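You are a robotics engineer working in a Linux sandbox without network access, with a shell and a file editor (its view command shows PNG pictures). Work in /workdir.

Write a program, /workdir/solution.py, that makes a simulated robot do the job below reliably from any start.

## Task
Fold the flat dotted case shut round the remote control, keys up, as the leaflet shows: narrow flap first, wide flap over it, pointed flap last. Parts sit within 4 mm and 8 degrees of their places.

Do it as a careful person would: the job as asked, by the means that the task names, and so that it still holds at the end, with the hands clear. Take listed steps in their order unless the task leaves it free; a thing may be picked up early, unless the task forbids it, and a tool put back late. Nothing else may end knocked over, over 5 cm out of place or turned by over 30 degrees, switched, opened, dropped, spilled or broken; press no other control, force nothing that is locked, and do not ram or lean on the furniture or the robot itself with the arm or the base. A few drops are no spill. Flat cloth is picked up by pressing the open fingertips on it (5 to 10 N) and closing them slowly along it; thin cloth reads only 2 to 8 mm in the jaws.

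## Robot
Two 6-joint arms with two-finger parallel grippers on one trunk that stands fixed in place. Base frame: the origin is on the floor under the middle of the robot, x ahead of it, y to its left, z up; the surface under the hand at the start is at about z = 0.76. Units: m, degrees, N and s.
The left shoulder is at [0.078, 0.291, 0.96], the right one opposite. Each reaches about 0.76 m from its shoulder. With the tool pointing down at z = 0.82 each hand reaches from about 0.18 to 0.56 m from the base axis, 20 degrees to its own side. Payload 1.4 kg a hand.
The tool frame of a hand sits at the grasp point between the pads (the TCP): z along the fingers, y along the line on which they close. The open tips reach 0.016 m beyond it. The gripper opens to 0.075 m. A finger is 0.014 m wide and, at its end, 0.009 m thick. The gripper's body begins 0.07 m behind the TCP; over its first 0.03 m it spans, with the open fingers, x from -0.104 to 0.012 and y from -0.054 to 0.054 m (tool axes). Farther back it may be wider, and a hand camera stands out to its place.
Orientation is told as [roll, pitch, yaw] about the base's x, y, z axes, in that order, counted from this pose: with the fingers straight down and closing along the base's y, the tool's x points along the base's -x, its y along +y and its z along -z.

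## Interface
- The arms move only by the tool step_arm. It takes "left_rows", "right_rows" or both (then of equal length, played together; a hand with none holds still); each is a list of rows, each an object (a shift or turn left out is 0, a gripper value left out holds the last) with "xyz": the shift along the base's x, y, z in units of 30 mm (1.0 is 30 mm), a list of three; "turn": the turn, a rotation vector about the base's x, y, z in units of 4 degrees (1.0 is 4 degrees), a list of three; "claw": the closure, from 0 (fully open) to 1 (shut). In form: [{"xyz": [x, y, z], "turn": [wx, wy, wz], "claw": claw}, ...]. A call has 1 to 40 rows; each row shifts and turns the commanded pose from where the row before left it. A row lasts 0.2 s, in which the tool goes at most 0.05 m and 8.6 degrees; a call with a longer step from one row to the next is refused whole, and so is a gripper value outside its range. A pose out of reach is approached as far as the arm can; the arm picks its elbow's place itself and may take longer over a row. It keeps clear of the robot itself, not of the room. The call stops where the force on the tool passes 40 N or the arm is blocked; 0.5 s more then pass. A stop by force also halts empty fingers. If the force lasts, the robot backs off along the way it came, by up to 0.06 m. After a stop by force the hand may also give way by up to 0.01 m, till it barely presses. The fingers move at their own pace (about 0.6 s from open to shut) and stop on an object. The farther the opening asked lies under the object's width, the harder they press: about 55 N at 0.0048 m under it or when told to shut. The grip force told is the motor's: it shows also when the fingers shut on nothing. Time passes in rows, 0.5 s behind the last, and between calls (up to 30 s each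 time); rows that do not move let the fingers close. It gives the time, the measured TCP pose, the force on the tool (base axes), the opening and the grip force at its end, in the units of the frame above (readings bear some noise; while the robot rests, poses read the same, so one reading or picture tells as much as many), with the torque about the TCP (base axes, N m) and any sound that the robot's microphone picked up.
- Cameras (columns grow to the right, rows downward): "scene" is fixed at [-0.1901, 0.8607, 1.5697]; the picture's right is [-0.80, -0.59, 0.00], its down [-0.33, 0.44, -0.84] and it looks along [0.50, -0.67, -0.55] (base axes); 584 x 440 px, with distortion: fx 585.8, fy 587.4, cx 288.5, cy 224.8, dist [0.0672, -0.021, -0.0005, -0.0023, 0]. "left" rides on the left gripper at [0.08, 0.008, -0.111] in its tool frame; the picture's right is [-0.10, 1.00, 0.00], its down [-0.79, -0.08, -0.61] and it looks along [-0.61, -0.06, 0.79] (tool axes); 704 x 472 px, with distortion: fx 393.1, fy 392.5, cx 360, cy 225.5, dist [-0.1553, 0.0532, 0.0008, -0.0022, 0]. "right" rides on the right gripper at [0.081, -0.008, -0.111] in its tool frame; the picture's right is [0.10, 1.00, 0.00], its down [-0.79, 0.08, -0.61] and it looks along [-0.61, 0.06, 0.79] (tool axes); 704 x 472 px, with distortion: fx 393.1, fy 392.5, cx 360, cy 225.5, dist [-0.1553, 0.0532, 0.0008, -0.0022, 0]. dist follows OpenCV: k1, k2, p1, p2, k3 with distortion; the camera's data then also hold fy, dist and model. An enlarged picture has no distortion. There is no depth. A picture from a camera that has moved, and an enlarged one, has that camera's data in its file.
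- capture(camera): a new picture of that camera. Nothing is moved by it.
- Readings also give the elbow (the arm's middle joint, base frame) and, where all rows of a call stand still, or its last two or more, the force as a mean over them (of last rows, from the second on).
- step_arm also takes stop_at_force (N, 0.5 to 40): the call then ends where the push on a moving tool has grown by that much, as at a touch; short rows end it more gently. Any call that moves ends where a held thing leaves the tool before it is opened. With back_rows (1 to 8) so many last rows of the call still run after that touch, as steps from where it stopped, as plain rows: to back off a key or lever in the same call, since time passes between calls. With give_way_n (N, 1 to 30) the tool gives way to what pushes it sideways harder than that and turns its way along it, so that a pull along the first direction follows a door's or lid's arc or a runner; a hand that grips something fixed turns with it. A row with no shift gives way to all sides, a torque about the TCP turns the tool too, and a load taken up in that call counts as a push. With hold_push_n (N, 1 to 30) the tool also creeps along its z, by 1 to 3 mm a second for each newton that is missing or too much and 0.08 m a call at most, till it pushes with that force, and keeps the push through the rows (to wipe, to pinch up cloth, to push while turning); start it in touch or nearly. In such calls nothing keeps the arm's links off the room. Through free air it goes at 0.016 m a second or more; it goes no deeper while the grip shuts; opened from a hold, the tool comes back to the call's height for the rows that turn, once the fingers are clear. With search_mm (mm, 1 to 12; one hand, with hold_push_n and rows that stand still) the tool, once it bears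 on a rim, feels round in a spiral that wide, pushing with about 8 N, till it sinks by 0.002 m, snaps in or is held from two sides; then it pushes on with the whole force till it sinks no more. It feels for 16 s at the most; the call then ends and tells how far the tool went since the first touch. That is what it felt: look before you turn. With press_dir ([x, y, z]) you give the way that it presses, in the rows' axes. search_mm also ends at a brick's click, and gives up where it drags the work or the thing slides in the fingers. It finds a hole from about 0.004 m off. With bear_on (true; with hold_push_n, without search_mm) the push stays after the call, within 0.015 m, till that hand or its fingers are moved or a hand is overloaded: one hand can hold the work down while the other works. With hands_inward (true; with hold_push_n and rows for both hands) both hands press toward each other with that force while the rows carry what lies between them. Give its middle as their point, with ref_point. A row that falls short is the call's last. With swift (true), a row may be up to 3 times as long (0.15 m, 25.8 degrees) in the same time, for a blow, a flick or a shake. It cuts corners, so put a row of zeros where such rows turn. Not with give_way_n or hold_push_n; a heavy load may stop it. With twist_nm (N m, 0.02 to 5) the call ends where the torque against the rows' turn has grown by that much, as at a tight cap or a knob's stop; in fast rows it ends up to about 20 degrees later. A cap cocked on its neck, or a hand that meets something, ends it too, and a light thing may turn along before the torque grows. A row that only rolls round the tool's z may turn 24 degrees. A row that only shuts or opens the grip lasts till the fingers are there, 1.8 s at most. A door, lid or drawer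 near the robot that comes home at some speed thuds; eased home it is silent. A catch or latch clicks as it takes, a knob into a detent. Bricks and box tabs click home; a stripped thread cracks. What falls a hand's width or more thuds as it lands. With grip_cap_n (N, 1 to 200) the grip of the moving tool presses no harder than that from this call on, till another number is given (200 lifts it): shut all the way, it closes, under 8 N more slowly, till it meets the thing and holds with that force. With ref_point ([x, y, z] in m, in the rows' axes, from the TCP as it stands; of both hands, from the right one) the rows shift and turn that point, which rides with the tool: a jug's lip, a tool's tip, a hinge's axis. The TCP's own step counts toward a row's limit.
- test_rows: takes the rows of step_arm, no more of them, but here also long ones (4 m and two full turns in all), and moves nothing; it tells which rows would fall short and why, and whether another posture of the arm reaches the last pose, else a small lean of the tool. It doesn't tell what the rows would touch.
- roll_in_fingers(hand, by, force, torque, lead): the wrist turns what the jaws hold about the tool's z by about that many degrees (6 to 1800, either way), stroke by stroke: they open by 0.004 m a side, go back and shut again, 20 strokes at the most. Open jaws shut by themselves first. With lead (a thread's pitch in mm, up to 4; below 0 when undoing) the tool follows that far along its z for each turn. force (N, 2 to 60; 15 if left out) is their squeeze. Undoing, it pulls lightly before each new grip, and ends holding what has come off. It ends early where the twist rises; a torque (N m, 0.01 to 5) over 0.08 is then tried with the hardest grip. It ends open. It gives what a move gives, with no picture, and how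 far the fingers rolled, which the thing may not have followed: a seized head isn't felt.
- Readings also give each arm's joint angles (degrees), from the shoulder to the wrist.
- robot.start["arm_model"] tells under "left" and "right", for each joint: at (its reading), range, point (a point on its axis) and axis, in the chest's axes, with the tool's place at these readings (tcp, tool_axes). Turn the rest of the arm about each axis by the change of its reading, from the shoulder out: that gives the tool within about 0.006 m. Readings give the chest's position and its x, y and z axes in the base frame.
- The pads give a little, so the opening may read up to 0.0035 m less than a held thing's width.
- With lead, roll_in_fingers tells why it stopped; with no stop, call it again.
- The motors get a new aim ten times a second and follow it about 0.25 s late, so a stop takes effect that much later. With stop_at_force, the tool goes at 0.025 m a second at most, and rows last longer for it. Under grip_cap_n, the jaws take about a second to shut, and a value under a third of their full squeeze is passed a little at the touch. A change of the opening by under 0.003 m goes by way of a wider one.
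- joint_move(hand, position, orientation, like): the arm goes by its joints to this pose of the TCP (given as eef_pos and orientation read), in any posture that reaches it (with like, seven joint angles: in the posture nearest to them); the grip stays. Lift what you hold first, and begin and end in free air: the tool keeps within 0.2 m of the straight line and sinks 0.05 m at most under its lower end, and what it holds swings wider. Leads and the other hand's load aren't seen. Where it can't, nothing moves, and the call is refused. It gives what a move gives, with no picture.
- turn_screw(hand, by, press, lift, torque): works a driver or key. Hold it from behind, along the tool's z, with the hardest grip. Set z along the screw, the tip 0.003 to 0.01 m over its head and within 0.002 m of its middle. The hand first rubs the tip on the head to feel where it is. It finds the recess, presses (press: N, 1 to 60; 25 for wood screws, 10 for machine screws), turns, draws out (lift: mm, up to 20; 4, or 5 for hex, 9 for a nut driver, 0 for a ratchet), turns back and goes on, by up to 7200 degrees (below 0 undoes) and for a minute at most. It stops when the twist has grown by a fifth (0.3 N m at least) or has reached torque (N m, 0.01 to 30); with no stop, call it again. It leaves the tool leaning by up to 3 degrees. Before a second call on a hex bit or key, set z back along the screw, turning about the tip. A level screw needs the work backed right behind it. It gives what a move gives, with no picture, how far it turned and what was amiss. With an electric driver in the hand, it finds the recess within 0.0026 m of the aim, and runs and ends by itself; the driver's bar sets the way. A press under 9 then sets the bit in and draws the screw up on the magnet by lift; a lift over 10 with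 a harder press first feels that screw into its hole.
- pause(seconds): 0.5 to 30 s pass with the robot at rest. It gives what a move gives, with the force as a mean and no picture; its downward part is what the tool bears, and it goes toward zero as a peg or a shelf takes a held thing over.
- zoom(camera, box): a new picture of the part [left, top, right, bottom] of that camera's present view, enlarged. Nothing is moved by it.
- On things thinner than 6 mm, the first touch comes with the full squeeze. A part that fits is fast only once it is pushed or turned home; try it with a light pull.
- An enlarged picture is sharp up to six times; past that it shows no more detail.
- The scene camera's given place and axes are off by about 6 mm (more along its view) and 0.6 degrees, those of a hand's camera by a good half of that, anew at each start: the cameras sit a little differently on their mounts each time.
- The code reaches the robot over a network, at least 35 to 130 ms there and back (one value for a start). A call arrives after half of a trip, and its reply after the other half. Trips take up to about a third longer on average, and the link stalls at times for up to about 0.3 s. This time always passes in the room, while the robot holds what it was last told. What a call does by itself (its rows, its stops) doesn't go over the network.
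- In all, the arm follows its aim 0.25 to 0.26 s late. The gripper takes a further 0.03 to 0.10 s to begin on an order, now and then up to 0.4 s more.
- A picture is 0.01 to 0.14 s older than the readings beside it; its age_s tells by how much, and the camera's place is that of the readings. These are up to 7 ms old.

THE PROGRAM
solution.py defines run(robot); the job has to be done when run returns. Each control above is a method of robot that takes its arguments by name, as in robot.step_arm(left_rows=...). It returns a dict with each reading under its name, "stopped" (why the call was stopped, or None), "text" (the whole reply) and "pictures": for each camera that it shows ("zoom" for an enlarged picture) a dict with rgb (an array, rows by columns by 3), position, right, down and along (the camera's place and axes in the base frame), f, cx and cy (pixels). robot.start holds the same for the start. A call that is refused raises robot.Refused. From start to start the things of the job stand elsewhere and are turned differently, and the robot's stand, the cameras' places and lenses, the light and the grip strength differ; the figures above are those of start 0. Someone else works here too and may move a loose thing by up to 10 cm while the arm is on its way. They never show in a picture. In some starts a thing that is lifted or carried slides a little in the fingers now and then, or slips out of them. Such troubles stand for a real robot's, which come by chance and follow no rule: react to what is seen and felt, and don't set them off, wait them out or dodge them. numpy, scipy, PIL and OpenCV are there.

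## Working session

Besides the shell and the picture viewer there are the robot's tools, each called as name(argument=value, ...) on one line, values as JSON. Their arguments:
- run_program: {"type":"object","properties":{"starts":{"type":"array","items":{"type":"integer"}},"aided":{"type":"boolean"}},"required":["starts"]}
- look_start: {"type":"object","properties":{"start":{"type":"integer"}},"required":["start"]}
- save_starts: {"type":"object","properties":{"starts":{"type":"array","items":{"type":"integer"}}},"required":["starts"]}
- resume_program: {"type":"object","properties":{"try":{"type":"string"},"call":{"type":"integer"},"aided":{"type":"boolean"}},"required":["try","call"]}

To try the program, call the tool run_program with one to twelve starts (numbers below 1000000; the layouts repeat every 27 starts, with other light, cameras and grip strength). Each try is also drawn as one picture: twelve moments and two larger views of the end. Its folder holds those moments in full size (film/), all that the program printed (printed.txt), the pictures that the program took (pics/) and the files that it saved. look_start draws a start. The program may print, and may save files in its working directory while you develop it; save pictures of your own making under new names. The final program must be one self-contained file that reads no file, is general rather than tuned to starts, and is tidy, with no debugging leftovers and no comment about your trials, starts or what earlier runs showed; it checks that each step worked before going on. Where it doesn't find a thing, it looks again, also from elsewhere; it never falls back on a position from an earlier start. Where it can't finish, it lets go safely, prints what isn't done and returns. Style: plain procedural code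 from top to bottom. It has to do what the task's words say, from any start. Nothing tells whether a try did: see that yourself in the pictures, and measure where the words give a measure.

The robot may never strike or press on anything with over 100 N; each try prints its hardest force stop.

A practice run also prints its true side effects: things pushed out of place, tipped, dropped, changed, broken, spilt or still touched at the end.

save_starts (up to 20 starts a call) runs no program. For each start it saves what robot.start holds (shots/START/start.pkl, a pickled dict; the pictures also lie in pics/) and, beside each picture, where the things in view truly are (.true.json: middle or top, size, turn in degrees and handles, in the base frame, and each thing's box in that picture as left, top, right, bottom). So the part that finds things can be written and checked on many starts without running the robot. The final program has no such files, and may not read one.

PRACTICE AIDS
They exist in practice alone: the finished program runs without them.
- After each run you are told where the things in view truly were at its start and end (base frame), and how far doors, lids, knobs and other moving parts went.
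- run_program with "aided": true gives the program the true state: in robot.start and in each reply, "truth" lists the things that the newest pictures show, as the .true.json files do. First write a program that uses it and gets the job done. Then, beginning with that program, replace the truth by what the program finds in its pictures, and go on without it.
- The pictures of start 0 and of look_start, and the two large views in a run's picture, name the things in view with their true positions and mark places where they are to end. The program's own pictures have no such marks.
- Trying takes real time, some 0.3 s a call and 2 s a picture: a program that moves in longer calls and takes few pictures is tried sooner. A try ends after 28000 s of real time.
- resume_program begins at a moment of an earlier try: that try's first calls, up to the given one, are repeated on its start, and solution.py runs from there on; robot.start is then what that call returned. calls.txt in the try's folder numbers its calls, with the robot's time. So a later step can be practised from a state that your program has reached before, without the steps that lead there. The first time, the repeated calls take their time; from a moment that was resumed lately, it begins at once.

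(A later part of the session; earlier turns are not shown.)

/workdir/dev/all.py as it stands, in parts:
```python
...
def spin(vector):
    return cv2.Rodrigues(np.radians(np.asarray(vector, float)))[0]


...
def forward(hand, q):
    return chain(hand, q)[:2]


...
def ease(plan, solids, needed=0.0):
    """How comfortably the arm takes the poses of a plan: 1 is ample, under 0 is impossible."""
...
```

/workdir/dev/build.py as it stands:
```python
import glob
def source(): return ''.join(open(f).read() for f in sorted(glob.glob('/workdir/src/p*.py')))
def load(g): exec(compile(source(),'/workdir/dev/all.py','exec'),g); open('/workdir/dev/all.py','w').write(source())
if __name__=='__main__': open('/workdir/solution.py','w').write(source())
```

```bash
cd /workdir; dev/S 030; cat /tmp/reg.txt
```

```text
030_start10 #231 1168s ?r ?r choos drag CR:198,185,1,75 ?r ?r CR:2,2,4,0 pNF:2/75 cNF:48/58 pWF:0/69 cWF:53/27 pWS:87/36 pNS:86/58 pNF:87/97 pWF:90/90 sq:89/95/90/90 pSE:88 pPF:9/68 cPF:51/58 pHE:91/58 pPF:91/89
   END T 89 95 90 90 89 91 89 c 437,61,762,-136,t0 r 3,1,4,0,t0 | E 89 93 88 91 90 91 88 c 430,52,223 r 1.8,2.6,3.1,-0.1
030_start11 #196 1005s choos drag CR:-2,-0,4,-1 CR:0,4,4,-1 CR:1,1,4,-1 pNF:0/67 cNF:46/64 pWF:0/71 cWF:58/21 pWS:91/32 pNS:85/65 pNS:98/65 pNF:99/83 [PRINT Setback: no hand can reach to fold the narrow flap] pNF:99/83 [PRINT Setback: no hand can reach to fold the narrow flap] pNF:99/83 [PRINT Setback: no hand can reach to fold the narrow flap] [PRINT Not done: shut narrow flap, shut wide flap, stand ends, shut pointed flap, check shut] pNF:99/83
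   END T 99 83 75 105 10 10 13 c 341,10,762,56,t0 r 1,1,4,-1,t0 | E 100 80 70 108 12 11 11 c 342,13,56 r 0.7,1.0,3.2,-0.4
030_start12 #244 1661s choos drag CR:3,0,4,0 CR:2,-1,4,-1 pNF:2/74 cNF:53/46 pWF:-0/60 cWF:44/37 cWF:56/24 pWS:75/24 pWS:85/24 pWS:94/24 pNS:88/46 pNF:90/91 pWF:97/83 sq:91/91/92/88 pSE:91 pPF:2/75 cPF:60/48 pHE:91/48 pPF:91/89
   END T 91 92 92 89 91 91 89 c 415,155,762,-138,t0 r 1,-1,4,0,t0 | E 93 89 89 89 91 91 89 c 416,157,222 r 0.5,-0.7,2.7,-0.9
030_start14 #331 1290s choos drag CR:-2,-3,4,0 CR:-2,-0,4,0 CR:0,1,4,-1 pNF:-0/64 cNF:48/60 pWF:-0/67 cWF:54/25 pWS:81/25 pWS:98/25 pNS:82/61 pNS:86/61 pNF:86/90 pWF:62/98 pWF:62/102 pWF:63/104 pWF:65/105 [PRINT Setback: the wide flap does not lie flat] pWF:70/105 sq:93/90/88/92 pSE:91 pPF:8/67 cPF:53/55 pHE:91/55 pPF:91/89
   END T 94 90 89 92 91 91 89 c 375,34,762,56,t0 r 1,1,4,0,t0 | E 87 96 88 91 89 91 88 c 389,27,55 r -0.4,0.5,3.1,-0.6
030_start15 #270 1311s ?r choos drag CR:-3,2,4,0 CR:0,-3,4,-1 CR:-2,0,4,0 CR:-2,-1,4,0 pNF:0/72 cNF:40/69 cNF:51/58 pWF:-0/71 cWF:57/24 pWS:84/34 pNS:92/58 pNF:92/92 pWF:88/91 sq:92/92/90/91 pSE:91 pPF:4/72 cPF:58/51 pHE:91/51 pPF:91/89
   END T 92 92 90 91 91 91 89 c 428,71,762,-143,t0 r -1,-2,4,0,t0 | E 95 90 86 92 92 90 89 c 424,62,215 r -1.4,-1.2,3.0,0.4
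030_start17 #288 1408s ?r ?r rake ?r ?r choos drag CR:3,2,4,-1 [#89 ! stopped in row 8 (right hand): the held thing left the tool; the commanded pose is now the measured one ] CR:3,2,4,0 CR:3,1,4,0 pNF:0/78 cNF:48/59 pWF:-0/66 cWF:55/26 pWS:84/33 pWS:84/33 pWS:85/33 pNS:78/59 pNS:91/59 pNF:91/92 pWF:87/93 sq:91/92/90/90 pSE:91 pPF:1/74 cPF:49/62 pHE:91/62 pPF:91/89
   END T 91 93 90 90 91 91 89 c 354,6,762,-61,t0 r 3,1,4,1,t0 | E 91 92 88 88 91 90 91 c 338,9,301 r 2.7,1.2,3.0,0.3
341 pictures; True 336 False 1 None 4
029_start2/p037.pkl True [13. 14. 13. 14. 14. 13. 14.] -> [10. 14. 12. 15. 14. 14. 14.] T [ 9. 14. -2. 14. 14.  8. 14.]
029_start2/p215.pkl True [90. 89. 90. 91. 15.  5. 13.] -> [89. 90. 89. 92. 15.  5. 13.] T [99. 85. 90. 90. 14.  4. 13.]
029_start2/p217.pkl True [89. 90. 89. 92. 15.  5. 13.] -> [89. 90. 89. 93. 15.  5. 13.] T [99. 85. 90. 90. 14.  4. 13.]
029_start2/p225.pkl True [89. 90. 89. 93. 93.  5. 13.] -> [89. 89. 89. 93. 91.  4. 13.] T [99. 85. 90. 90. 91.  4. 13.]
029_start2/p228.pkl True [89. 89. 89. 93. 91.  4. 13.] -> [91. 91. 89. 93. 92.  3. 13.] T [99. 85. 90. 90. 91.  4. 13.]
029_start2/p236.pkl True [91. 91. 89. 93. 92.  4. 70.] -> [90. 90. 87. 92. 91.  3. 70.] T [99. 85. 90. 90. 90.  1. 73.]
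029_start2/p239.pkl True [90. 90. 87. 92. 91.  3. 71.] -> [91. 90. 87. 92. 91.  3. 71.] T [99. 85. 90. 90. 90.  1. 73.]
029_start2/p246.pkl True [90. 90. 87. 92. 91. 55. 55.] -> [90. 90. 87. 93. 92. 57. 52.] T [99. 85. 90. 90. 90. 58. 52.]
029_start2/p250.pkl True [90. 90. 87. 93. 91. 57. 52.] -> [91. 90. 87. 93. 91. 57. 52.] T [99. 85. 90. 90. 90. 58. 52.]
029_start2/p258.pkl True [91. 90. 87. 93. 92. 92. 52.] -> [91. 90. 87. 92. 92. 89. 53.] T [99. 85. 90. 90. 90. 91. 52.]
029_start2/p260.pkl True [91. 90. 87. 92. 91. 90. 53.] -> [91. 90. 87. 92. 91. 90. 52.] T [99. 85. 90. 90. 90. 91. 52.]
029_start2/p266.pkl True [91. 90. 87. 92. 91. 90. 90.] -> [90. 90. 87. 92. 91. 90. 90.] T [99. 85. 90. 90. 90. 91. 90.]
029_start2/p268.pkl True [90. 90. 87. 92. 91. 90. 90.] -> [90. 90. 87. 91. 91. 90. 89.] T [99. 85. 90. 90. 90. 91. 90.]
029_start2/p270.pkl True [90. 90. 87. 91. 91. 90. 89.] -> [90. 90. 87. 91. 91. 90. 88.] T [99. 85. 90. 90. 90. 91. 90.]
029_start6/p208.pkl True [ 91. 101.  91.  90.  93.  10.  13.] -> [ 91. 100.  91.  90.  97.  11.  12.] T [92. 92. 90. 90.  8. 10. 13.]
029_start6/p210.pkl True [89. 99. 91. 90. 97. 11. 12.] -> [88. 96. 91. 90. 96. 10. 13.] T [92. 92. 90. 90.  8. 10. 13.]
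029_start6/p220.pkl True [88. 96. 91. 90. 97. 10. 64.] -> [88. 96. 92. 89. 97. 12. 64.] T [92. 92. 90. 90.  8. 11. 65.]
029_start6/p224.pkl True [88. 96. 92. 89. 97. 12. 64.] -> [87. 95. 91. 89. 97. 12. 64.] T [92. 92. 90. 90.  8. 11. 65.]
029_start6/p238.pkl True [87. 95. 93. 88. 97. 49. 60.] -> [88. 95. 92. 90. 97. 49. 59.] T [92. 92. 90. 90.  8. 49. 60.]
029_start6/p249.pkl True [87. 95. 91. 89. 97. 89. 60.] -> [ 88.  95.  88.  72. 101.  88.  61.] T [92. 92. 90. 90.  8. 90. 60.]
029_start6/p261.pkl True [87. 95. 87. 90. 97. 91. 88.] -> [92. 95. 87. 90. 97. 92. 88.] T [92. 92. 90. 90.  8. 91. 90.]
029_start6/p263.pkl True [92. 95. 87. 90. 97. 92. 88.] -> [92. 95. 88. 90. 97. 92. 88.] T [92. 92. 90. 90.  8. 91. 90.]
029_start6/p269.pkl True [92. 95. 88. 90. 97. 92. 88.] -> [92. 95. 87. 90. 97. 92. 88.] T [92. 92. 90. 90.  8. 91. 90.]
029_start6/p275.pkl True [92. 95. 88. 90. 97. 93. 88.] -> [92. 95. 89. 89. 97. 94. 88.] T [92. 92. 90. 90.  8. 91. 90.]
029_start6/p277.pkl True [92. 95. 88. 89. 97. 94. 88.] -> [92. 95. 89. 89. 97. 94. 88.] T [92. 92. 90. 90.  8. 91. 90.]
029_start6/p283.pkl True [92. 95. 89. 90. 97. 95. 88.] -> [92. 95. 89. 90. 97. 95. 88.] T [92. 92. 90. 90.  8. 91. 90.]
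029_start6/p285.pkl True [92. 95. 89. 90. 97. 95. 88.] -> [92. 95. 89. 89. 97. 95. 88.] T [92. 92. 90. 90.  8. 91. 90.]
029_start6/p287.pkl True [92. 95. 89. 89. 97. 95. 88.] -> [92. 95. 89. 89. 97. 95. 88.] T [92. 92. 90. 90.  8. 91. 90.]
029_start6/p293.pkl True [92. 95. 89. 91. 97. 95. 88.] -> [92. 95. 89. 91. 97. 95. 88.] T [92. 92. 90. 90.  8. 91. 90.]
029_start6/p295.pkl True [92. 95. 89. 91. 97. 95. 88.] -> [92. 95. 89. 91. 97. 95. 88.] T [92. 92. 90. 90.  8. 91. 90.]
029_start7/p248.pkl True [90. 98. 90. 91. 14.  6. 14.] -> [87. 96. 90. 90. 14.  6. 14.] T [97. 87. 90. 90. 14.  6. 12.]
029_start7/p252.pkl True [87. 96. 90. 90. 14.  6. 14.] -> [87. 96. 89. 90. 14.  6. 14.] T [97. 87. 90. 90. 14.  6. 12.]
029_start7/p258.pkl True [87. 95. 90. 90. 93.  7. 14.] -> [87. 96. 90. 90. 90.  6. 14.] T [97. 87. 90. 90. 90.  5. 12.]
029_start7/p260.pkl True [87. 96. 90. 90. 90.  6. 14.] -> [75. 95. 88. 94. 92.  7. 12.] T [97. 87. 90. 90. 90.  5. 12.]
029_start7/p269.pkl True [89. 94. 89. 91. 95.  5. 69.] -> [88. 93. 87. 90. 95.  2. 73.] T [97. 87. 90. 90. 90.  0. 75.]
029_start7/p273.pkl True [88. 93. 87. 90. 95.  2. 73.] -> [88. 93. 87. 90. 94.  1. 74.] T [97. 87. 90. 90. 90.  0. 75.]
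029_start7/p281.pkl True [88. 93. 87. 90. 94. 55. 55.] -> [89. 93. 87. 91. 95. 55. 53.] T [97. 87. 90. 90. 90. 57. 52.]
029_start7/p285.pkl True [90. 93. 87. 91. 95. 55. 53.] -> [90. 93. 87. 91. 94. 55. 52.] T [97. 87. 90. 90. 90. 57. 52.]
029_start7/p290.pkl True [90. 93. 87. 91. 94. 92. 52.] -> [90. 93. 87. 91. 94. 89. 52.] T [97. 87. 90. 90. 90. 91. 52.]
029_start7/p292.pkl True [90. 93. 87. 91. 94. 89. 52.] -> [90. 93. 88. 91. 94. 89. 52.] T [97. 87. 90. 90. 90. 91. 52.]
029_start7/p300.pkl True [89. 93. 88. 90. 94. 90. 90.] -> [89. 93. 87. 91. 94. 90. 90.] T [97. 87. 90. 90. 90. 91. 90.]
029_start7/p302.pkl True [89. 93. 87. 91. 94. 90. 90.] -> [89. 93. 88. 90. 94. 90. 89.] T [97. 87. 90. 90. 90. 91. 90.]
029_start7/p304.pkl True [89. 93. 88. 90. 94. 90. 89.] -> [89. 93. 88. 91. 95. 90. 89.] T [97. 87. 90. 90. 90. 91. 90.]
029_start8/p054.pkl False [12. 13.  8. 13. 14. 13. 14.] -> [12. 13.  8. 13. 14. 13. 14.] T [ 0. 13.  7. 14. 14. 10. 14.]
```

```bash
cd /workdir && dev/C 030_start11 'push wide side' 'Setback' | cut -c1-200; dev/C 030_start14 'push wide side' 'push short' | cut -c1-200
```

```text
/workdir/runs/030_start11
#152 t797 > push wide side 84 0.005
  #153 r 15 T 46 65 58 21 10 11 13 c 356,-1,58 r 1,1,4,-1 F [ 0. -0. -1.] w 74.7
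#155 case l True 0.78 n97 mis 0.05 f1 E 45 65 57 22 11 11 13 c 356,2,58 r 1.2,0.2,3.2,-0.5
   plan fold the wide side: left ease 1.00 cost 0.10 q [ 58.  22. 129.  10.  99. -65.]
  #156 l 19 T 46 65 58 29 10 11 13 c 356,-1,58 r 1,1,4,-1 F [-1.  1.  0.] w 0.0
  #157 l 7 T 46 65 91 32 10 11 13 c 356,-1,58 r 1,1,4,0 F [-1.  1.  0.] w 0.0
     miss(case axes) [-0.6123  1.7378 -0.5655]
#160 case l True 0.89 n124 mis 0.02 f2 E 46 65 95 23 11 11 13 c 356,3,59 r 0.9,0.1,3.2,-0.5
#160 t842 > push narrow side 84 0.005
#163 case r True 0.98 n103 mis 0.04 f2 E 44 67 96 25 11 11 13 c 356,3,58 r 0.7,0.9,3.2,-0.4
   plan fold the narrow side: right ease 1.00 cost 0.30 q [ 30.  51.  77.  47.  66. -24.]
  #168 r 8 T 84 65 91 32 10 11 13 c 355,0,58 r 1,-0,4,0 F [ 2.  0. -0.] w 0.0
     miss(case axes) [ 1.1315 -3.0776 -2.2405]
  #169 r 14 T 85 65 91 32 10 11 13 c 355,0,58 r 1,-0,4,0 F [-0.  0. -1.] w 0.0
#171 case r True 0.92 n77 mis 0.05 f2 E 84 66 90 33 11 12 13 c 355,3,58 r 0.7,1.0,3.2,-0.4
#171 t886 > push narrow side 86.83929442410988 0.005
#173 case r None  mis 0.07 f1 E 84 66 90 33 11 12 13 c 355,3,58 r 0.7,1.0,3.2,-0.4
   plan fold the narrow side: right ease 1.00 cost 0.30 q [ 36.  44.  87.  39.  75. -20.]
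  #175 r 6 T 98 65 90 33 10 11 13 c 355,0,58 r 1,-0,4,0 F [ 2.  1. -1.] w 0.0
     miss(case axes) [ 1.2679 -0.8505 -0.817 ]
#180 case r True 0.97 n70 mis 0.02 f2 E 98 65 89 34 11 12 13 c 356,3,58 r 0.7,1.0,3.2,-0.4
#180 t915 > push narrow flap 180 0.012
#184 case r True 0.94 n66 mis 0.02 f1 E 98 65 89 33 11 12 13 c 356,3,58 r 0.7,1.0,3.2,-0.4
   plan fold the narrow flap: right ease 0.74 cost 0.80 q [ 31.  53.  72.  59.  48. -24.]
  #185 r 13 T 98 78 60 105 10 11 13 c 348,5,57 r 1,1,4,0 F [ 0. -1. -0.] w 0.4
  #186 r 2 T 98 79 61 105 10 11 13 c 348,5,57 r 1,1,4,0 F [-0. -1.  2.] w 0.4
  #187 r 2 T 98 79 61 105 10 11 13 c 347,5,57 r 1,1,4,0 F [2. 1. 0.] w 0.4
  #189 r 8 T 99 83 75 105 10 10 13 c 341,10,56 r 1,1,4,-1 F [-0. -1.  2.] w 0.4
     miss(case axes) [ 2.005  -1.5529  4.2449]
#192 case r True 0.93 n104 mis 0.03 f5 E 100 80 70 108 11 12 11 c 341,14,56 r 0.7,1.0,3.2,-0.4
#192 t970 > push narrow flap 180.09478956082486 0.028
PRINT Setback: no hand can reach to fold the narrow flap
/workdir/runs/030_start14
#152 t660 > push wide side 84 0.005
  #153 r 14 T 49 61 54 25 14 10 13 c 382,28,58 r 0,1,4,0 F [ 0. -1.  1.] w 74.8
#155 case l True 0.86 n104 mis 0.04 f2 E 47 62 54 26 13 10 13 c 396,21,57 r 0.4,1.1,3.1,-0.8
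   plan fold the wide side: left ease 1.00 cost 0.08 q [ 52.  22. 139.  -9.  99. -73.]
  #160 l 9 T 49 61 80 25 14 10 13 c 383,27,59 r 0,1,4,-1 F [-1.  0. -0.] w 0.1
     miss(case axes) [-0.0173  3.8733 -4.8727]
  #161 l 15 T 49 61 81 25 14 10 13 c 383,27,59 r 0,1,4,-1 F [ 0.  1. -0.] w 0.1
#165 case l True 0.92 n123 mis 0.02 f2 E 48 62 81 26 13 10 13 c 396,21,58 r 0.3,1.0,3.2,-0.9
#165 t708 > push wide side 89.0 0.005
#169 case l True 0.93 n96 mis 0.03 f1 E 47 63 80 27 14 10 13 c 397,21,58 r 0.4,1.0,3.1,-0.8
   plan fold the wide side: left ease 1.00 cost 0.06 q [ 48.  31. 110.  30.  93. -74.]
  #170 l 16 T 49 61 82 25 14 10 13 c 383,27,59 r 0,1,4,-1 F [-1. -0.  0.] w 0.0
  #171 l 2 T 49 61 83 25 14 10 13 c 383,27,59 r 0,1,4,-1 F [ 1. -2. -0.] w 0.0
  #174 l 4 T 49 61 98 25 14 10 13 c 383,27,59 r 0,0,4,-1 F [-2.  1. -0.] w 0.0
     miss(case axes) [ 0.5054  0.8973 -1.0257]
#179 case l True 0.93 n139 mis 0.03 f1 E 48 62 98 26 14 10 13 c 395,19,58 r -0.3,0.9,3.2,-0.8
#179 t746 > push narrow side 84 0.005
#182 case r True 0.91 n98 mis 0.11 f5 E 48 61 98 25 14 10 13 c 396,19,58 r -0.3,0.6,3.1,-0.6
   plan fold the narrow side: right ease 1.00 cost 0.37 q [ 33.  55.  67.  48.  75. -22.]
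  #187 r 8 T 82 61 98 25 14 10 13 c 382,28,58 r 0,0,4,0 F [1. 0. 0.] w 0.0
     miss(case axes) [ 1.723  -2.5579 -2.8457]
#192 case r True 0.77 n43 mis 0.03 f1 E 83 61 97 25 13 10 13 c 396,22,57 r -0.3,0.6,3.1,-0.6
#192 t799 > push narrow side 88.27321686364073 0.005
#194 case r None  mis 0.03 f1 E 83 61 97 25 13 10 13 c 396,22,57 r -0.3,0.6,3.1,-0.6
   plan fold the narrow side: right ease 1.00 cost 0.30 q [ 35.  53.  69.  47.  75. -20.]
  #199 r 5 T 86 61 97 25 14 10 13 c 382,28,58 r 0,0,4,0 F [ 2.  1. -1.] w 0.0
     miss(case axes) [-1.2759 -4.1375 -3.4446]
#204 case r True 0.84 n59 mis 0.03 f2 E 87 61 97 26 13 10 13 c 395,24,58 r -0.3,0.6,3.1,-0.6
#204 t830 > push narrow flap 176.57802668729306 0.012
#208 case r True 0.87 n123 mis 0.03 f1 E 86 62 96 27 14 10 14 c 396,23,57 r -0.3,0.6,3.1,-0.6
   plan fold the narrow flap: right ease 0.88 cost 0.68 q [26. 57. 66. 58. 57. 62.]
  #209 r 12 T 86 80 56 96 14 10 13 c 382,28,58 r 0,0,4,0 F [ 1. -1. -0.] w 0.3
  #210 r 2 T 86 81 54 98 14 10 13 c 382,28,58 r 0,0,4,0 F [-0. -1.  0.] w 0.3
  #211 r 2 T 86 82 53 100 14 10 13 c 382,28,58 r 0,0,4,0 F [0. 0. 2.] w 0.3
  #213 r 8 T 86 90 61 105 14 10 13 c 375,34,56 r 0,0,4,0 F [1. 0. 1.] w 0.3
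     miss(case axes) [ 2.0746 -3.4779  4.6566]
  #214 r 12 T 86 90 59 96 14 10 13 c 375,34,56 r 0,0,4,0 F [ 0.  0. -1.] w 0.3
#216 case r True 0.93 n80 mis 0.02 f5 E 85 92 55 99 14 11 11 c 389,29,55 r -0.4,0.6,3.1,-0.6
#216 t884 > push wide flap 145.03322957111322 0.012
#219 case l True 1.00 n34 mis 0.01 f1 E 86 92 56 99 14 10 11 c 391,28,55 r -0.4,0.6,3.1,-0.6
   plan fold the wide flap: left ease 1.00 cost 0.06 q [ 46.  31. 101.  38.  92. -79.]
  #224 l 7 T 86 90 62 98 14 10 13 c 375,34,56 r 0,0,4,0 F [ 0. -0. -0.] w 0.1
     miss(case axes) [-0.7247 -2.2176 -4.7616]
#227 case l True 0.89 n91 mis 0.02 f2 E 84 92 61 99 14 10 11 c 390,27,56 r -0.4,0.6,3.1,-0.6
#227 t934 > push wide flap 150.5274314703882 0.012
#229 case l True 0.88 n29 mis 0.01 f2 E 84 92 61 99 14 10 11 c 390,27,56 r -0.4,0.6,3.1,-0.6
   plan fold the wide flap: left ease 1.00 cost 0.06 q [ 46.  32. 100.  38.  92. -78.]
  #233 l 7 T 86 90 62 102 14 10 13 c 375,34,56 r 0,0,4,0 F [ 1. -1. -0.] w 0.0
     miss(case axes) [-0.1451 -0.1397 -3.2306]
#238 case l True 0.95 n91 mis 0.02 f2 E 83 93 62 102 14 10 11 c 389,28,56 r -0.4,0.6,3.1,-0.6
#238 t973 > push wide flap 151.95450118208277 0.012
#240 case l True 0.88 n28 mis 0.02 f2 E 83 93 62 102 14 10 11 c 390,28,56 r -0.4,0.6,3.1,-0.6
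   plan fold the wide flap: left ease 1.00 cost 0.06 q [ 46.  33.  99.  38.  92. -78.]
  #243 l 8 T 86 90 63 104 14 10 13 c 375,34,56 r 0,0,4,0 F [ 0. -0. -1.] w 0.0
     miss(case axes) [-1.0662 -1.4213 -2.0123]
#248 case l True 0.98 n91 mis 0.02 f2 E 83 93 63 104 14 10 11 c 389,28,56 r -0.4,0.6,3.1,-0.6
#248 t1007 > push wide flap 152.64673774394177 0.012
#250 case l True 0.91 n30 mis 0.02 f2 E 83 93 63 104 14 10 11 c 390,27,56 r -0.4,0.6,3.1,-0.6
   plan fold the wide flap: left ease 1.00 cost 0.06 q [ 46.  33.  99.  38.  92. -78.]
  #255 l 9 T 86 92 65 105 14 10 13 c 375,34,56 r 0,0,4,0 F [ 1. -1. -0.] w 0.1
     miss(case axes) [-1.8193 -1.9788 -1.6675]
#260 case l True 0.94 n85 mis 0.02 f2 E 83 93 65 105 14 10 11 c 389,27,56 r -0.4,0.6,3.1,-0.6
#260 t1047 > push wide flap 154.87498194367691 0.012
#262 case l True 0.94 n31 mis 0.02 f2 E 83 93 65 105 14 10 11 c 389,26,56 r -0.4,0.6,3.1,-0.6
   plan fold the wide flap: left ease 1.00 cost 0.06 q [ 46.  34.  98.  38.  92. -78.]
  #267 l 8 T 86 93 70 105 14 10 13 c 375,34,56 r 0,0,4,0 F [ 1. -1.  0.] w 0.0
     miss(case axes) [ 0.0672 -1.4552 -2.7405]
#270 case l True 0.93 n80 mis 0.02 f2 E 84 94 69 105 14 10 11 c 390,27,56 r -0.4,0.6,3.1,-0.6
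PRINT Setback: the wide flap does not lie flat
#272 case l True 0.93 n78 mis 0.03 f2 E 83 95 69 106 14 10 11 c 390,27,56 r -0.4,0.6,3.1,-0.6
#272 t1096 > squeeze
#274 case l True 0.84 n47 mis 0.01 f1 E 83 95 69 106 14 9 11 c 390,27,56 r -0.4,0.6,3.1,-0.6
   plan squeeze the sides: left ease 1.00 cost 0.00 q [ 45.  42.  84.  53.  90. -79.]
     miss(case axes) [-0.2623 -2.5474  0.6299]
  #279 l 2 T 87 94 75 104 14 9 13 c 376,33,56 r 1,1,4,0 F [ 1. -1.  1.] w 65.9
  #280 l 2 T 94 90 83 98 14 9 13 c 376,33,56 r 0,1,4,0 F [-0.  0.  1.] w 60.9
  #281 l 2 T 93 90 88 92 14 9 13 c 375,34,56 r 0,0,4,0 F [ 0. -0.  1.] w 57.7
#285 case l True 0.86 n60 mis 0.03 f2 E 86 96 89 96 15 10 11 c 390,29,56 r -0.4,0.6,3.1,-0.6
#285 t1131 > push short end 93 0.005
```

```bash
cd /workdir && cat > dev/pushes.py <<'EOF'
exec(open('/workdir/dev/ld.py').read())
import re
rows=[]
for d in sorted(f for p in sys.argv[1:] for f in glob.glob(f'/workdir/runs/{p}*')):
    try: L=open(d+'/log.txt').read().split('\n')
    except: continue
    cur=None
    for l in L:
        m=re.match(r'#\d+ t\d+ > push (narrow side|wide side) ([\d.]+)',l)
        if m: cur=dict(p=m.group(1),aim=float(m.group(2)),d=d[14:]); continue
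        if re.match(r'#\d+ t\d+ >',l): cur=None
        m=re.search(r'\bE(( -?\d+){7}) c (\S+)',l)
        if m: E=np.array(m.group(1).split(),float); C=np.array(m.group(3).split(','),float)
        m=re.search(r'\bT(( -?[\dna]+){7}) c (\S+)',l)
        if m: T=np.array(m.group(1).split(),float)
        if not cur: continue
        m=re.search(r'plan .*: (\w+) ease.* q \[(.*)\]',l)
        if m:
            cur['h']=m.group(1); R=forward(cur['h'],np.array(m.group(2).split(),float))[1]
            out=spin(UP*(C[2]+(90 if 'wide' in cur['p'] else -90)))[:,0]; cur['o']=out@R; cur['T0']=T.copy(); cur['E0']=E.copy()
        m=re.search(r'miss\(case axes\) \[(.*)\]',l)
        if m and 'o' in cur:
            miss=np.array(m.group(1).split(),float); k=2 if 'wide' in cur['p'] else 0
            short=miss[1]*(1 if k else -1); Lh=(27.3 if k else 23.4)-5
            print(f"{cur['d']:12s} {cur['p'][:4]} {cur['h'][0]} out(tool) {np.round(cur['o'],2).tolist()} from {cur['T0'][k]:.0f}(E{cur['E0'][k]:.0f}) aim {cur['aim']:.0f} got {T[k]:.0f} short {short:.1f} dz {miss[2]:.1f} syst {np.radians(T[k]-cur['aim'])*(Lh+miss[2])+short:.1f}")
            cur=None
EOF
python3 dev/pushes.py 028 029 030 | sort -k2,3
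```

```text
028_start4   narr l out(tool) [-0.0, -0.94, -0.34] from 56(E54) aim 88 got 91 short 2.3 dz -2.5 syst 3.1
028_start5   narr l out(tool) [-0.01, -0.94, -0.34] from 56(E55) aim 88 got 92 short 3.2 dz -1.4 syst 4.4
029_start2   narr l out(tool) [-0.0, 0.94, -0.34] from 60(E58) aim 84 got 91 short 2.5 dz -0.9 syst 4.7
029_start7   narr l out(tool) [-0.0, 0.94, -0.35] from 40(E39) aim 84 got 83 short 2.8 dz -1.2 syst 2.5
029_start8   narr l out(tool) [-0.05, 0.98, -0.18] from 51(E49) aim 84 got 90 short 1.8 dz -2.7 syst 3.4
029_start9   narr l out(tool) [0.0, -0.94, -0.34] from 47(E47) aim 84 got 85 short 3.4 dz -3.3 syst 3.6
029_start6   narr r out(tool) [-0.09, -0.94, -0.33] from 44(E42) aim 84 got 82 short 2.6 dz -2.6 syst 2.0
029_start6   narr r out(tool) [-1.0, 0.02, 0.0] from 83(E82) aim 89 got 83 short 1.1 dz -1.2 syst -0.7
028_start4   wide l out(tool) [-0.08, 0.94, -0.34] from 70(E69) aim 88 got 93 short 0.9 dz -0.2 syst 2.8
029_start2   wide l out(tool) [-1.0, -0.02, 0.0] from 84(E84) aim 92 got 91 short 2.5 dz -0.7 syst 2.0
029_start6   wide l out(tool) [-0.0, -0.94, -0.34] from 68(E69) aim 84 got 84 short 3.2 dz -2.4 syst 3.2
029_start6   wide l out(tool) [0.0, -0.99, -0.16] from 84(E84) aim 87 got 90 short 2.7 dz -0.4 syst 4.0
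029_start8   wide l out(tool) [-0.98, -0.02, -0.18] from 79(E80) aim 89 got 80 short 2.0 dz -0.4 syst -1.4
029_start8   wide l out(tool) [-0.98, -0.02, -0.18] from 80(E81) aim 94 got 87 short 2.7 dz -2.8 syst 0.3
029_start8   wide l out(tool) [-0.98, 0.0, -0.17] from 66(E66) aim 84 got 79 short 0.4 dz -2.1 syst -1.4
028_start5   wide r out(tool) [-0.98, 0.05, -0.17] from 63(E64) aim 88 got 82 short 1.3 dz -2.4 syst -0.8
028_start5   wide r out(tool) [-1.0, 0.01, 0.01] from 83(E85) aim 88 got 85 short 0.8 dz -1.2 syst -0.3
029_start2   wide r out(tool) [-0.98, 0.03, -0.18] from 67(E68) aim 84 got 70 short 4.3 dz -4.4 syst -0.1
029_start2   wide r out(tool) [-0.98, 0.03, -0.18] from 72(E72) aim 89 got 83 short 1.6 dz -2.3 syst -0.5
029_start7   wide r out(tool) [-0.98, 0.03, -0.17] from 63(E64) aim 84 got 79 short 1.5 dz -1.4 syst -0.4
029_start7   wide r out(tool) [-0.98, 0.05, -0.17] from 80(E80) aim 89 got 81 short 0.9 dz 0.1 syst -2.2
029_start7   wide r out(tool) [-1.0, -0.0, 0.0] from 82(E81) aim 94 got 89 short 1.7 dz -1.3 syst -0.1
029_start9   wide r out(tool) [-0.05, -0.99, -0.16] from 75(E73) aim 84 got 82 short 3.0 dz -2.1 syst 2.3
030_start10  narr l out(tool) [0.0, 0.94, -0.34] from 48(E48) aim 84 got 86 short 2.8 dz -1.2 syst 3.4
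030_start12  narr l out(tool) [0.01, 0.94, -0.34] from 52(E52) aim 84 got 88 short 1.7 dz -0.3 syst 2.9
030_start15  narr l out(tool) [-0.01, 0.94, -0.34] from 50(E49) aim 84 got 91 short 1.8 dz -1.6 syst 3.8
030_start17  narr l out(tool) [-0.0, -0.94, -0.34] from 78(E78) aim 89 got 91 short 3.2 dz -2.2 syst 3.8
030_start17  narr l out(tool) [-0.01, -0.94, -0.34] from 48(E46) aim 84 got 76 short 4.5 dz -2.1 syst 2.2
030_start11  narr r out(tool) [-0.03, -0.98, -0.18] from 85(E84) aim 87 got 98 short 0.9 dz -0.8 syst 4.3
030_start11  narr r out(tool) [-0.09, -0.94, -0.32] from 46(E44) aim 84 got 84 short 3.1 dz -2.2 syst 3.1
030_start14  narr r out(tool) [-0.03, -0.98, -0.17] from 82(E83) aim 88 got 86 short 4.1 dz -3.4 syst 3.5
030_start14  narr r out(tool) [-0.05, -0.99, -0.16] from 49(E48) aim 84 got 82 short 2.6 dz -2.8 syst 2.0
030_start11  wide l out(tool) [0.01, -0.93, -0.36] from 58(E57) aim 84 got 91 short 1.7 dz -0.6 syst 4.4
030_start14  wide l out(tool) [0.0, -0.87, -0.49] from 54(E54) aim 84 got 80 short 3.9 dz -4.9 syst 2.7
030_start14  wide l out(tool) [0.0, -0.99, -0.16] from 81(E80) aim 89 got 98 short 0.9 dz -1.0 syst 4.2
030_start17  wide l out(tool) [-0.09, 0.94, -0.32] from 55(E54) aim 84 got 84 short 2.8 dz -1.6 syst 2.8
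030_start17  wide l out(tool) [-1.0, -0.0, -0.0] from 84(E84) aim 87 got 84 short 1.6 dz -3.3 syst 0.6
030_start17  wide l out(tool) [-1.0, -0.0, -0.0] from 84(E84) aim 90 got 85 short 2.0 dz -3.6 syst 0.4
030_start10  wide r out(tool) [-0.18, -0.94, -0.29] from 53(E53) aim 84 got 87 short 1.8 dz -1.8 syst 2.9
030_start12  wide r out(tool) [-0.24, -0.87, -0.43] from 56(E56) aim 84 got 72 short 4.7 dz -6.1 syst 1.3
030_start12  wide r out(tool) [-0.99, 0.05, -0.16] from 75(E74) aim 89 got 85 short 2.2 dz -1.9 syst 0.7
030_start12  wide r out(tool) [-1.0, 0.0, 0.01] from 85(E84) aim 92 got 94 short 2.1 dz -0.8 syst 2.9
030_start15  wide r out(tool) [-0.08, -0.94, -0.34] from 57(E57) aim 84 got 83 short 1.3 dz -2.6 syst 1.0
```

```bash
cd /workdir && dev/C 030_start15 'carry_remote' 'push narrow flap' | cut -c1-170; dev/C 030_start17 'carry_remote' 'push narrow flap' | cut -c1-170;  dev/C 030_start10 'carry_remote' 'push narrow flap' | cut -c1-170
```

```text
/workdir/runs/030_start15
#42 t370 > carry_remote
  #43 r 10 T 12 14 -2 13 14 12 14 c 423,70,-144,t1 r 190,258,1,-45 F [0. 0. 0.] w 66.0
#44 case r None  mis 0.00 f1 E 12 14 -1 12 14 12 14 c 420,64,215 r 189.3,259.5,0.3,134.7
#44 remote r True 0.72 n29  f7 E 12 14 -1 11 14 12 14 c 420,64,216 r 192.7,259.1,-0.2,134.7
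   plan pick up the remote: right ease 1.00 cost 1.81 q [  7.  30. 114.  24.  93.  16.]
  #46 r 5 T 12 14 -2 13 14 12 14 c 423,70,-144,t1 r 190,258,-0,-45 F [-0.  0.  1.] w 45.2
  #47 r 40 T 12 14 -2 13 14 12 14 c 423,70,-144,t1 r 14,24,48,-4,t1 F [-1. -1. -1.] w 45.2
  #48 r 4 T 12 14 -2 13 14 12 14 c 423,70,-144,t1 r -3,2,48,0,t1 F [-2. -1. -1.] w 45.2
     miss(case axes) [-0.3737  0.2012 -1.9739]
  #49 r 6 T 12 14 -2 13 14 12 14 c 423,70,-144,t1 r -0,3,15,0,t1 F [-0. -0. -1.] w 45.2
  #50 r 2 T 12 14 -2 13 14 12 14 c 423,70,-144,t1 r -5,1,22,0,t1 F [ 0.  1. -1.] w 45.2
  #51 r 2 T 12 14 -2 13 14 12 14 c 423,70,-144,t1 r -2,2,19,0,t1 F [ 0.  2. -1.] w 45.2
  #53 r 4 T 12 14 -2 13 14 12 14 c 423,70,-144,t1 r -0,1,7,0,t1 F [-1.  0. -1.] w 45.2
  #57 r 3 T 12 14 -1 13 14 12 14 c 423,70,-144 r -3,1,4,0,t1 F [0. 0. 0.] w 45.2
     miss(case axes) [-1.293  -0.1084 -0.6737]
  #58 r 2 T 4 14 -0 12 14 12 14 c 421,73,-144 r -3,2,4,0 F [ 0.  0. -0.] w 58.6
#59 t430 > look_at_remote
#61 case r True 0.89 n140 mis 0.02 f2 E 7 12 1 11 14 12 14 c 417,68,215 r 0.0,3.9,3.0,-179.9
#61 remote r True 0.97 n35  f1 E 7 12 1 11 14 12 14 c 416,68,215 r -3.7,2.3,2.9,180.0
#61 t440 > carry_remote
#64 case l True 0.95 n92 mis 0.01 f1 E 7 12 1 11 14 12 14 c 416,67,215 r -3.6,2.3,2.9,180.0
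#64 remote l True 0.95 n42  f1 E 7 12 1 11 14 12 14 c 416,67,215 r -3.8,2.3,2.9,180.0
   plan pick up the remote: left ease 0.56 cost 0.44 q [24. 56. 70. 60. 80. 58.]
  #65 l 12 T -0 14 0 12 14 12 14 c 421,73,-144 r -3,2,4,0 F [ 1. -0.  1.] w 65.6
  #67 l 5 T 0 14 0 12 14 12 14 c 421,73,-144 r -3,3,4,0 F [ 1. -0.  0.] w 45.7
  #68 l 40 T 0 14 0 12 14 12 14 c 421,73,-144 r 75,-31,41,65,t1 F [ 1. -1. -2.] w 45.7
  #69 l 24 T 0 14 0 12 14 12 14 c 421,73,-144 r 4,-2,42,0,t1 F [-1.  1. -1.] w 45.7
     miss(case axes) [ 1.198  -2.3779 -5.1323]
  #70 l 6 T 0 14 0 12 14 12 14 c 421,73,-144 r 3,-2,12,0 F [ 0. -0. -1.] w 45.7
  #72 l 2 T 0 14 0 12 14 12 14 c 421,73,-144 r 3,-1,12,0,t1 F [ 1. -1. -2.] w 45.7
  #73 l 2 T 0 14 0 12 14 12 14 c 421,73,-144 r 2,-2,12,0 F [ 0.  0. -1.] w 45.7
  #75 l 4 T 0 14 0 12 14 12 14 c 421,73,-144 r 0,-3,4,-1 F [-0.  0. -0.] w 45.7
  #76 l 2 T 0 14 0 12 14 12 14 c 421,73,-144 r 0,-3,4,0 F [-0.  1. -1.] w 45.7
  #78 l 2 T 0 14 -0 12 14 12 14 c 421,73,-144 r 0,-3,4,-1 F [-0.  0. -1.] w 45.7
     miss(case axes) [-1.4081 -2.3807  2.5676]
#81 t512 > look_at_remote
#83 case l True 0.94 n159 mis 0.02 f2 E 5 12 0 11 14 12 14 c 417,68,215 r 1.1,0.8,3.0,-0.1
#83 remote l True 0.85 n29  f1 E 5 12 1 11 14 12 14 c 417,68,215 r 0.6,-2.8,3.0,-0.6
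#83 t521 > carry_remote
#86 case r True 0.93 n93 mis 0.01 f1 E 1 11 0 12 14 12 14 c 417,67,215 r 0.6,-2.9,3.0,-0.6
#86 remote r True 0.97 n39  f1 E 2 11 0 11 14 12 14 c 417,68,215 r 0.6,-2.7,2.8,-0.6
   plan pick up the remote: right ease 1.00 cost 0.13 q [46. 63. 53. 52. 92. 11.]
  #88 r 2 T -0 14 -0 12 14 12 14 c 421,73,-144 r 0,-3,4,-1 F [0. 1. 0.] w 65.8
  #89 r 5 T 0 14 0 12 14 12 14 c 421,73,-144 r 1,-4,4,0 F [-1. -1.  0.] w 45.3
  #90 r 6 T 0 14 0 12 14 12 14 c 421,73,-144 r 1,-3,40,0,t1 F [-0. -0. -2.] w 45.3
     miss(case axes) [ 0.7258  0.191  -6.1254]
  #91 r 6 T 0 14 0 12 14 12 14 c 421,73,-144 r 4,-3,9,0,t1 F [ 1.  1. -0.] w 45.3
  #92 r 2 T 0 14 0 12 14 12 14 c 421,73,-144 r 3,-3,12,0,t1 F [ 1.  0. -1.] w 45.3
  #94 r 2 T 0 14 0 12 14 12 14 c 421,73,-144 r 3,-3,9,0,t1 F [ 1.  1. -1.] w 45.3
  #96 r 4 T 0 14 0 12 14 12 14 c 421,73,-144 r -1,-0,8,0,t1 F [-1. -2. -1.] w 45.3
  #97 r 2 T 0 14 0 12 14 12 14 c 421,73,-144 r -1,-0,11,0,t1 F [-0. -2. -1.] w 45.3
  #98 r 2 T 0 14 0 12 14 12 14 c 421,73,-144 r -3,-0,10,0,t1 F [ 0.  1. -1.] w 45.3
  #100 r 5 T 0 14 0 12 14 12 14 c 421,73,-144 r -2,0,4,0 F [-1.  2.  0.] w 45.3
     miss(case axes) [-1.1329  1.0303  0.5446]
#102 t581 > look_at_remote
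#104 case r True 0.91 n136 mis 0.02 f2 E 0 10 0 11 15 11 14 c 417,67,215 r -0.7,0.3,2.9,-0.1
#104 remote r True 0.87 n48  f1 E 0 10 0 11 15 11 14 c 417,67,215 r -2.8,0.7,3.1,-0.3
#104 t590 > carry_remote
#107 case l True 0.91 n95 mis 0.01 f1 E 1 11 0 11 15 11 14 c 417,67,215 r -2.8,0.7,3.0,-0.3
#107 remote l True 0.98 n42  f1 E 1 11 0 11 15 11 14 c 417,67,215 r -2.7,0.5,3.2,-0.2
   plan pick up the remote: left ease 1.00 cost 0.00 q [28. 49. 81. 50. 90. 63.]
  #109 l 5 T 0 14 0 12 14 11 14 c 421,72,-144 r -3,-2,4,0 F [-0.  0.  1.] w 45.3
  #110 l 6 T 0 14 0 12 14 11 14 c 421,72,-144 r -3,-3,43,0,t1 F [-0.  1. -2.] w 45.3
     miss(case axes) [-0.2625 -2.4185 -6.0607]
  #111 l 6 T 0 14 0 12 14 11 14 c 421,72,-144 r -3,-2,16,0 F [-1.  0. -0.] w 45.3
  #112 l 2 T 0 14 0 12 14 11 14 c 421,72,-144 r -3,-3,16,0 F [-0.  0. -1.] w 45.3
  #113 l 2 T 0 14 0 12 14 11 14 c 421,72,-144 r -3,-1,16,0 F [-1.  1. -2.] w 45.3
  #114 l 2 T 0 14 0 12 14 11 14 c 421,72,-144 r -4,-2,16,0 F [ 0. -1. -1.] w 45.3
  #116 l 4 T 0 14 0 12 14 11 14 c 421,72,-144 r -1,-2,8,0 F [0. 0. 0.] w 45.3
  #117 l 2 T 0 14 0 12 14 11 14 c 421,72,-144 r -1,-2,8,0,t1 F [ 1.  0. -1.] w 45.3
  #119 l 2 T 0 14 0 12 14 11 14 c 421,72,-144 r -2,-1,8,0 F [ 0.  0. -1.] w 45.3
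  #120 l 3 T 0 14 0 12 14 11 14 c 421,72,-144 r -2,-1,4,0 F [-1.  1.  1.] w 45.3
     miss(case axes) [ 0.0214 -0.4559  0.3771]
#122 t652 > look_at_remote
#124 case l True 0.93 n153 mis 0.01 f1 E 1 11 1 11 14 11 14 c 418,66,215 r 0.4,-0.1,2.9,0.2
#124 remote l True 1.00 n55  f1 E 1 11 2 11 15 11 14 c 417,66,215 r -2.3,-1.0,2.7,0.0
#124 t662 > push narrow flap 74 0.012
/workdir/runs/030_start17
#59 t420 > carry_remote
  #60 r 5 T 11 14 4 14 14 10 14 c 358,6,-60 r 227,108,1,-38 F [-2.  0. -0.] w 65.6
#61 case r True 0.85 n139 mis 0.04 f1 E 12 14 6 11 15 10 14 c 351,5,299 r 224.9,108.4,-0.6,-37.4
#61 remote r True 0.89 n34  f1 E 12 14 6 11 15 10 14 c 351,5,299 r 225.1,108.6,-0.7,-37.3
   plan pick up the remote: right ease 1.00 cost 0.40 q [ 15.  61.  57.  52.  68. -66.]
  #66 r 5 T 11 14 4 14 14 10 14 c 358,6,-60 r 227,107,1,-38 F [ 0. -1. -1.] w 45.7
  #67 r 35 T 11 14 4 14 14 10 14 c 358,6,-60 r 4,0,44,0,t1 F [ 1.  1. -1.] w 45.7
     miss(case axes) [-1.0057 -1.0212 -3.5577]
  #68 r 6 T 11 14 4 14 14 10 14 c 358,6,-60 r 5,-1,15,0,t1 F [-0.  0. -1.] w 45.7
  #69 r 2 T 11 14 4 14 14 10 14 c 358,6,-60 r 4,-0,14,0,t1 F [-1.  0. -1.] w 45.7
  #71 r 2 T 11 14 4 14 14 10 14 c 358,6,-60 r 4,1,14,0,t1 F [ 0.  1. -1.] w 45.7
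  #73 r 4 T 11 14 4 14 14 10 14 c 358,6,-60 r 4,-0,6,-1,t1 F [ 0.  0. -0.] w 45.7
  #74 r 2 T 11 14 4 14 14 10 14 c 358,6,-60 r 3,1,5,-1,t1 F [ 0.  0. -1.] w 45.7
  #75 r 2 T 11 14 4 14 14 10 14 c 358,6,-60 r 3,-2,5,-1,t1 F [ 1.  0. -1.] w 45.7
  #76 r 2 T 11 14 4 14 14 10 14 c 358,6,-60 r 4,0,6,-1,t1 F [-1.  0. -1.] w 45.7
  #77 r 2 T 11 14 4 14 14 10 14 c 358,6,-60 r 3,1,5,-1,t1 F [ 1. -0.  0.] w 45.7
     miss(case axes) [-0.102   0.0298  0.6436]
  #78 r 2 T 7 14 1 14 14 10 14 c 357,6,-60 r 3,2,4,-1 F [-2.  0.  1.] w 58.1
#79 t471 > look_at_remote
#81 case r True 0.89 n136 mis 0.02 f2 E 10 11 3 11 15 10 14 c 350,6,300 r 0.3,0.5,2.9,-0.1
#81 remote r True 0.90 n44  f1 E 10 11 3 11 15 10 14 c 348,6,300 r 2.7,1.6,2.9,-0.3
#81 t480 > carry_remote
#83 case r True 0.91 n101 mis 0.03 f1 E 7 12 3 12 15 10 14 c 348,6,300 r 2.7,1.6,2.9,-0.3
#83 remote r True 1.00 n43  f1 E 7 12 3 12 15 10 14 c 348,6,300 r 2.6,1.6,2.7,-0.2
   plan pick up the remote: right ease 1.00 cost 0.00 q [ 52.  47.  85.  48.  90. -68.]
  #84 r 12 T 4 14 1 14 14 10 14 c 357,6,-60 r 3,2,4,-1 F [0. 1. 1.] w 65.9
  #85 r 2 T 2 14 0 14 14 10 14 c 357,6,-60 r 3,2,4,-1 F [-1.  1. -0.] w 65.9
  #88 r 5 T 2 14 0 14 14 10 14 c 357,6,-60 r 4,2,4,-1 F [-0.  1. -0.] w 45.4
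  #89 ! stopped in row 8 (right hand): the held thing left the tool; the commanded pose is now the measured one ['stopped in row 8 (right hand): the held thing left the t
  #89 r 8 T 2 14 0 14 14 10 14 c 357,6,-60 r 3,2,4,0 F [-1. -0.  0.] w 10.9
     miss(case axes) [ 0.5017  0.8364 -1.7698]
#91 t513 > look_at_remote
#93 case r True 0.95 n165 mis 0.02 f2 E 4 13 2 12 15 10 14 c 350,4,300 r -0.7,0.3,-0.3,-0.2
#93 remote r True 0.96 n48  f1 E 4 13 2 12 15 10 14 c 350,4,300 r -0.2,1.9,-0.2,0.4
#93 t521 > carry_remote
#95 case r True 0.88 n101 mis 0.02 f1 E 3 14 2 12 15 10 14 c 349,4,300 r -0.0,2.0,-0.2,0.4
#95 remote r True 1.00 n43  f7 E 3 14 2 12 15 10 14 c 349,4,300 r 2.2,2.1,2.1,0.3
   plan pick up the remote: right ease 1.00 cost 0.00 q [ 52.  47.  85.  48.  90. -69.]
  #98 r 5 T 2 14 0 14 14 10 14 c 357,6,-60 r 3,4,4,0 F [-1. -2.  0.] w 45.3
  #99 r 8 T 2 14 0 14 14 10 14 c 357,6,-60 r 1,2,45,0 F [ 1.  1. -2.] w 45.3
     miss(case axes) [-0.471   0.7221 -1.9431]
  #100 r 6 T 2 14 0 14 14 10 14 c 357,6,-60 r 2,2,17,0 F [ 0.  1. -1.] w 45.3
  #101 r 2 T 2 14 0 14 14 10 14 c 357,6,-60 r 2,1,15,0 F [ 2.  1. -0.] w 45.3
  #102 r 2 T 2 14 0 14 14 10 14 c 357,6,-60 r 3,1,14,0 F [ 1.  1. -1.] w 45.3
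  #105 r 3 T 2 14 0 14 14 10 14 c 357,6,-60 r 3,1,7,0 F [-0.  1. -0.] w 45.3
  #106 r 2 T 2 14 0 14 14 10 14 c 357,6,-60 r 3,-1,7,0,t1 F [-0.  1. -2.] w 45.3
  #107 r 3 T 2 14 0 14 14 10 14 c 357,6,-60 r 3,1,4,0 F [-0. -1.  1.] w 45.3
     miss(case axes) [0.115  0.6102 0.6962]
  #108 r 2 T 2 13 0 14 14 10 14 c 357,6,-60 r 3,1,4,0 F [ 0. -1.  0.] w 58.4
#109 t571 > look_at_remote
#111 case r True 0.94 n148 mis 0.02 f1 E 3 14 1 12 15 10 14 c 349,3,300 r -1.1,0.0,2.8,0.1
#111 remote r True 0.96 n50  f1 E 3 13 1 11 15 10 14 c 348,4,300 r 1.8,0.6,2.7,0.2
#111 t577 > push narrow flap 74 0.012
/workdir/runs/030_start10
#45 t326 > carry_remote
  #46 r 21 T 13 14 11 14 14 12 14 c 436,65,-135 r 111,226,1,75 F [-1. -1.  0.] w 66.0
#47 case r None  mis 0.00 f1 E 13 14 12 12 13 12 13 c 432,61,225 r 111.9,222.0,0.5,-104.9
#47 remote r True 0.90 n36  f7 E 13 14 12 12 13 12 13 c 432,61,225 r 111.7,225.1,0.2,-104.7
   plan pick up the remote: right ease 1.00 cost 0.41 q [ 15.  53.  73.  51. 102.  74.]
  #48 r 12 T 13 14 11 14 14 12 14 c 436,65,-135 r 198,185,1,75 F [0. 1. 1.] w 66.0
#54 t368 > look_at_remote
#56 case r None  mis 0.00 f1 E 13 14 12 12 13 12 13 c 432,61,225 r 111.7,219.6,0.3,-104.6
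#56 remote r False   f7 E 13 14 12 12 13 12 13 c 432,61,225 r 111.7,219.6,0.3,-104.6
#58 case r True 0.98 n129 mis 0.02 f2 E 12 14 11 14 14 12 14 c 434,60,224 r 111.3,218.1,0.3,-104.3
#58 remote r False   f7 E 12 14 11 14 14 12 14 c 434,60,224 r 111.3,218.1,0.3,-104.3
#60 case r None  mis 0.05 f1 E 12 14 11 14 13 12 14 c 434,60,224
#60 remote r True 0.86 n42  f7 E 12 14 11 14 13 12 14 c 434,60,224 r 198.4,183.4,0.1,-104.5
#60 t409 > carry_remote
#62 case r None  mis 0.00 f1 E 12 14 11 14 13 12 14 c 434,60,224 r 198.4,183.4,0.1,-104.5
#62 remote r True 0.97 n39  f7 E 12 14 11 14 13 12 14 c 434,60,224 r 199.2,188.0,0.0,-104.7
   plan pick up the remote: right ease 1.00 cost 0.32 q [ 13.  34. 107.  35. 101.  73.]
  #64 r 5 T 13 14 11 14 14 12 14 c 436,65,-135 r 197,186,-0,75 F [-0.  0.  2.] w 45.1
  #65 r 32 T 13 14 11 14 14 12 14 c 436,65,-135 r 4,4,44,0 F [-2. -1. -0.] w 45.1
     miss(case axes) [ 0.6706 -1.2316 -2.0721]
  #66 r 6 T 13 14 11 14 14 12 14 c 436,65,-135 r 8,4,8,0,t1 F [-2. -1. -1.] w 45.1
  #67 r 2 T 13 14 11 14 14 12 14 c 436,65,-135 r 4,5,14,0,t1 F [ 2.  2. -1.] w 45.1
  #68 r 2 T 13 14 11 14 14 12 14 c 436,65,-135 r 6,5,10,0,t1 F [-0. -2. -2.] w 45.1
  #69 r 2 T 13 14 11 14 14 12 14 c 436,65,-135 r 6,5,13,0,t1 F [-1. -0. -2.] w 45.1
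  #71 r 4 T 13 14 11 14 14 12 14 c 436,65,-135 r 4,2,8,0,t1 F [-2. -1. -1.] w 45.1
  #72 r 2 T 13 14 11 14 14 12 14 c 436,65,-135 r 3,1,5,0,t1 F [ 1.  2. -2.] w 45.1
  #75 r 2 T 13 14 11 14 14 12 14 c 436,65,-135 r 3,1,4,0 F [2. 1. 3.] w 45.1
     miss(case axes) [ 0.2049 -0.2853 -0.7012]
  #76 r 2 T 4 14 6 14 14 12 14 c 435,65,-135 r 2,2,4,0 F [ 1.  1. -2.] w 58.4
#77 t460 > look_at_remote
#79 case r True 0.91 n147 mis 0.02 f2 E 4 12 5 15 14 12 13 c 431,61,225 r -0.1,1.0,3.0,0.1
#79 remote r True 0.98 n52  f7 E 4 12 5 15 14 12 13 c 431,61,225 r 1.9,1.4,3.4,0.0
#79 t471 > push narrow flap 74 0.012
```

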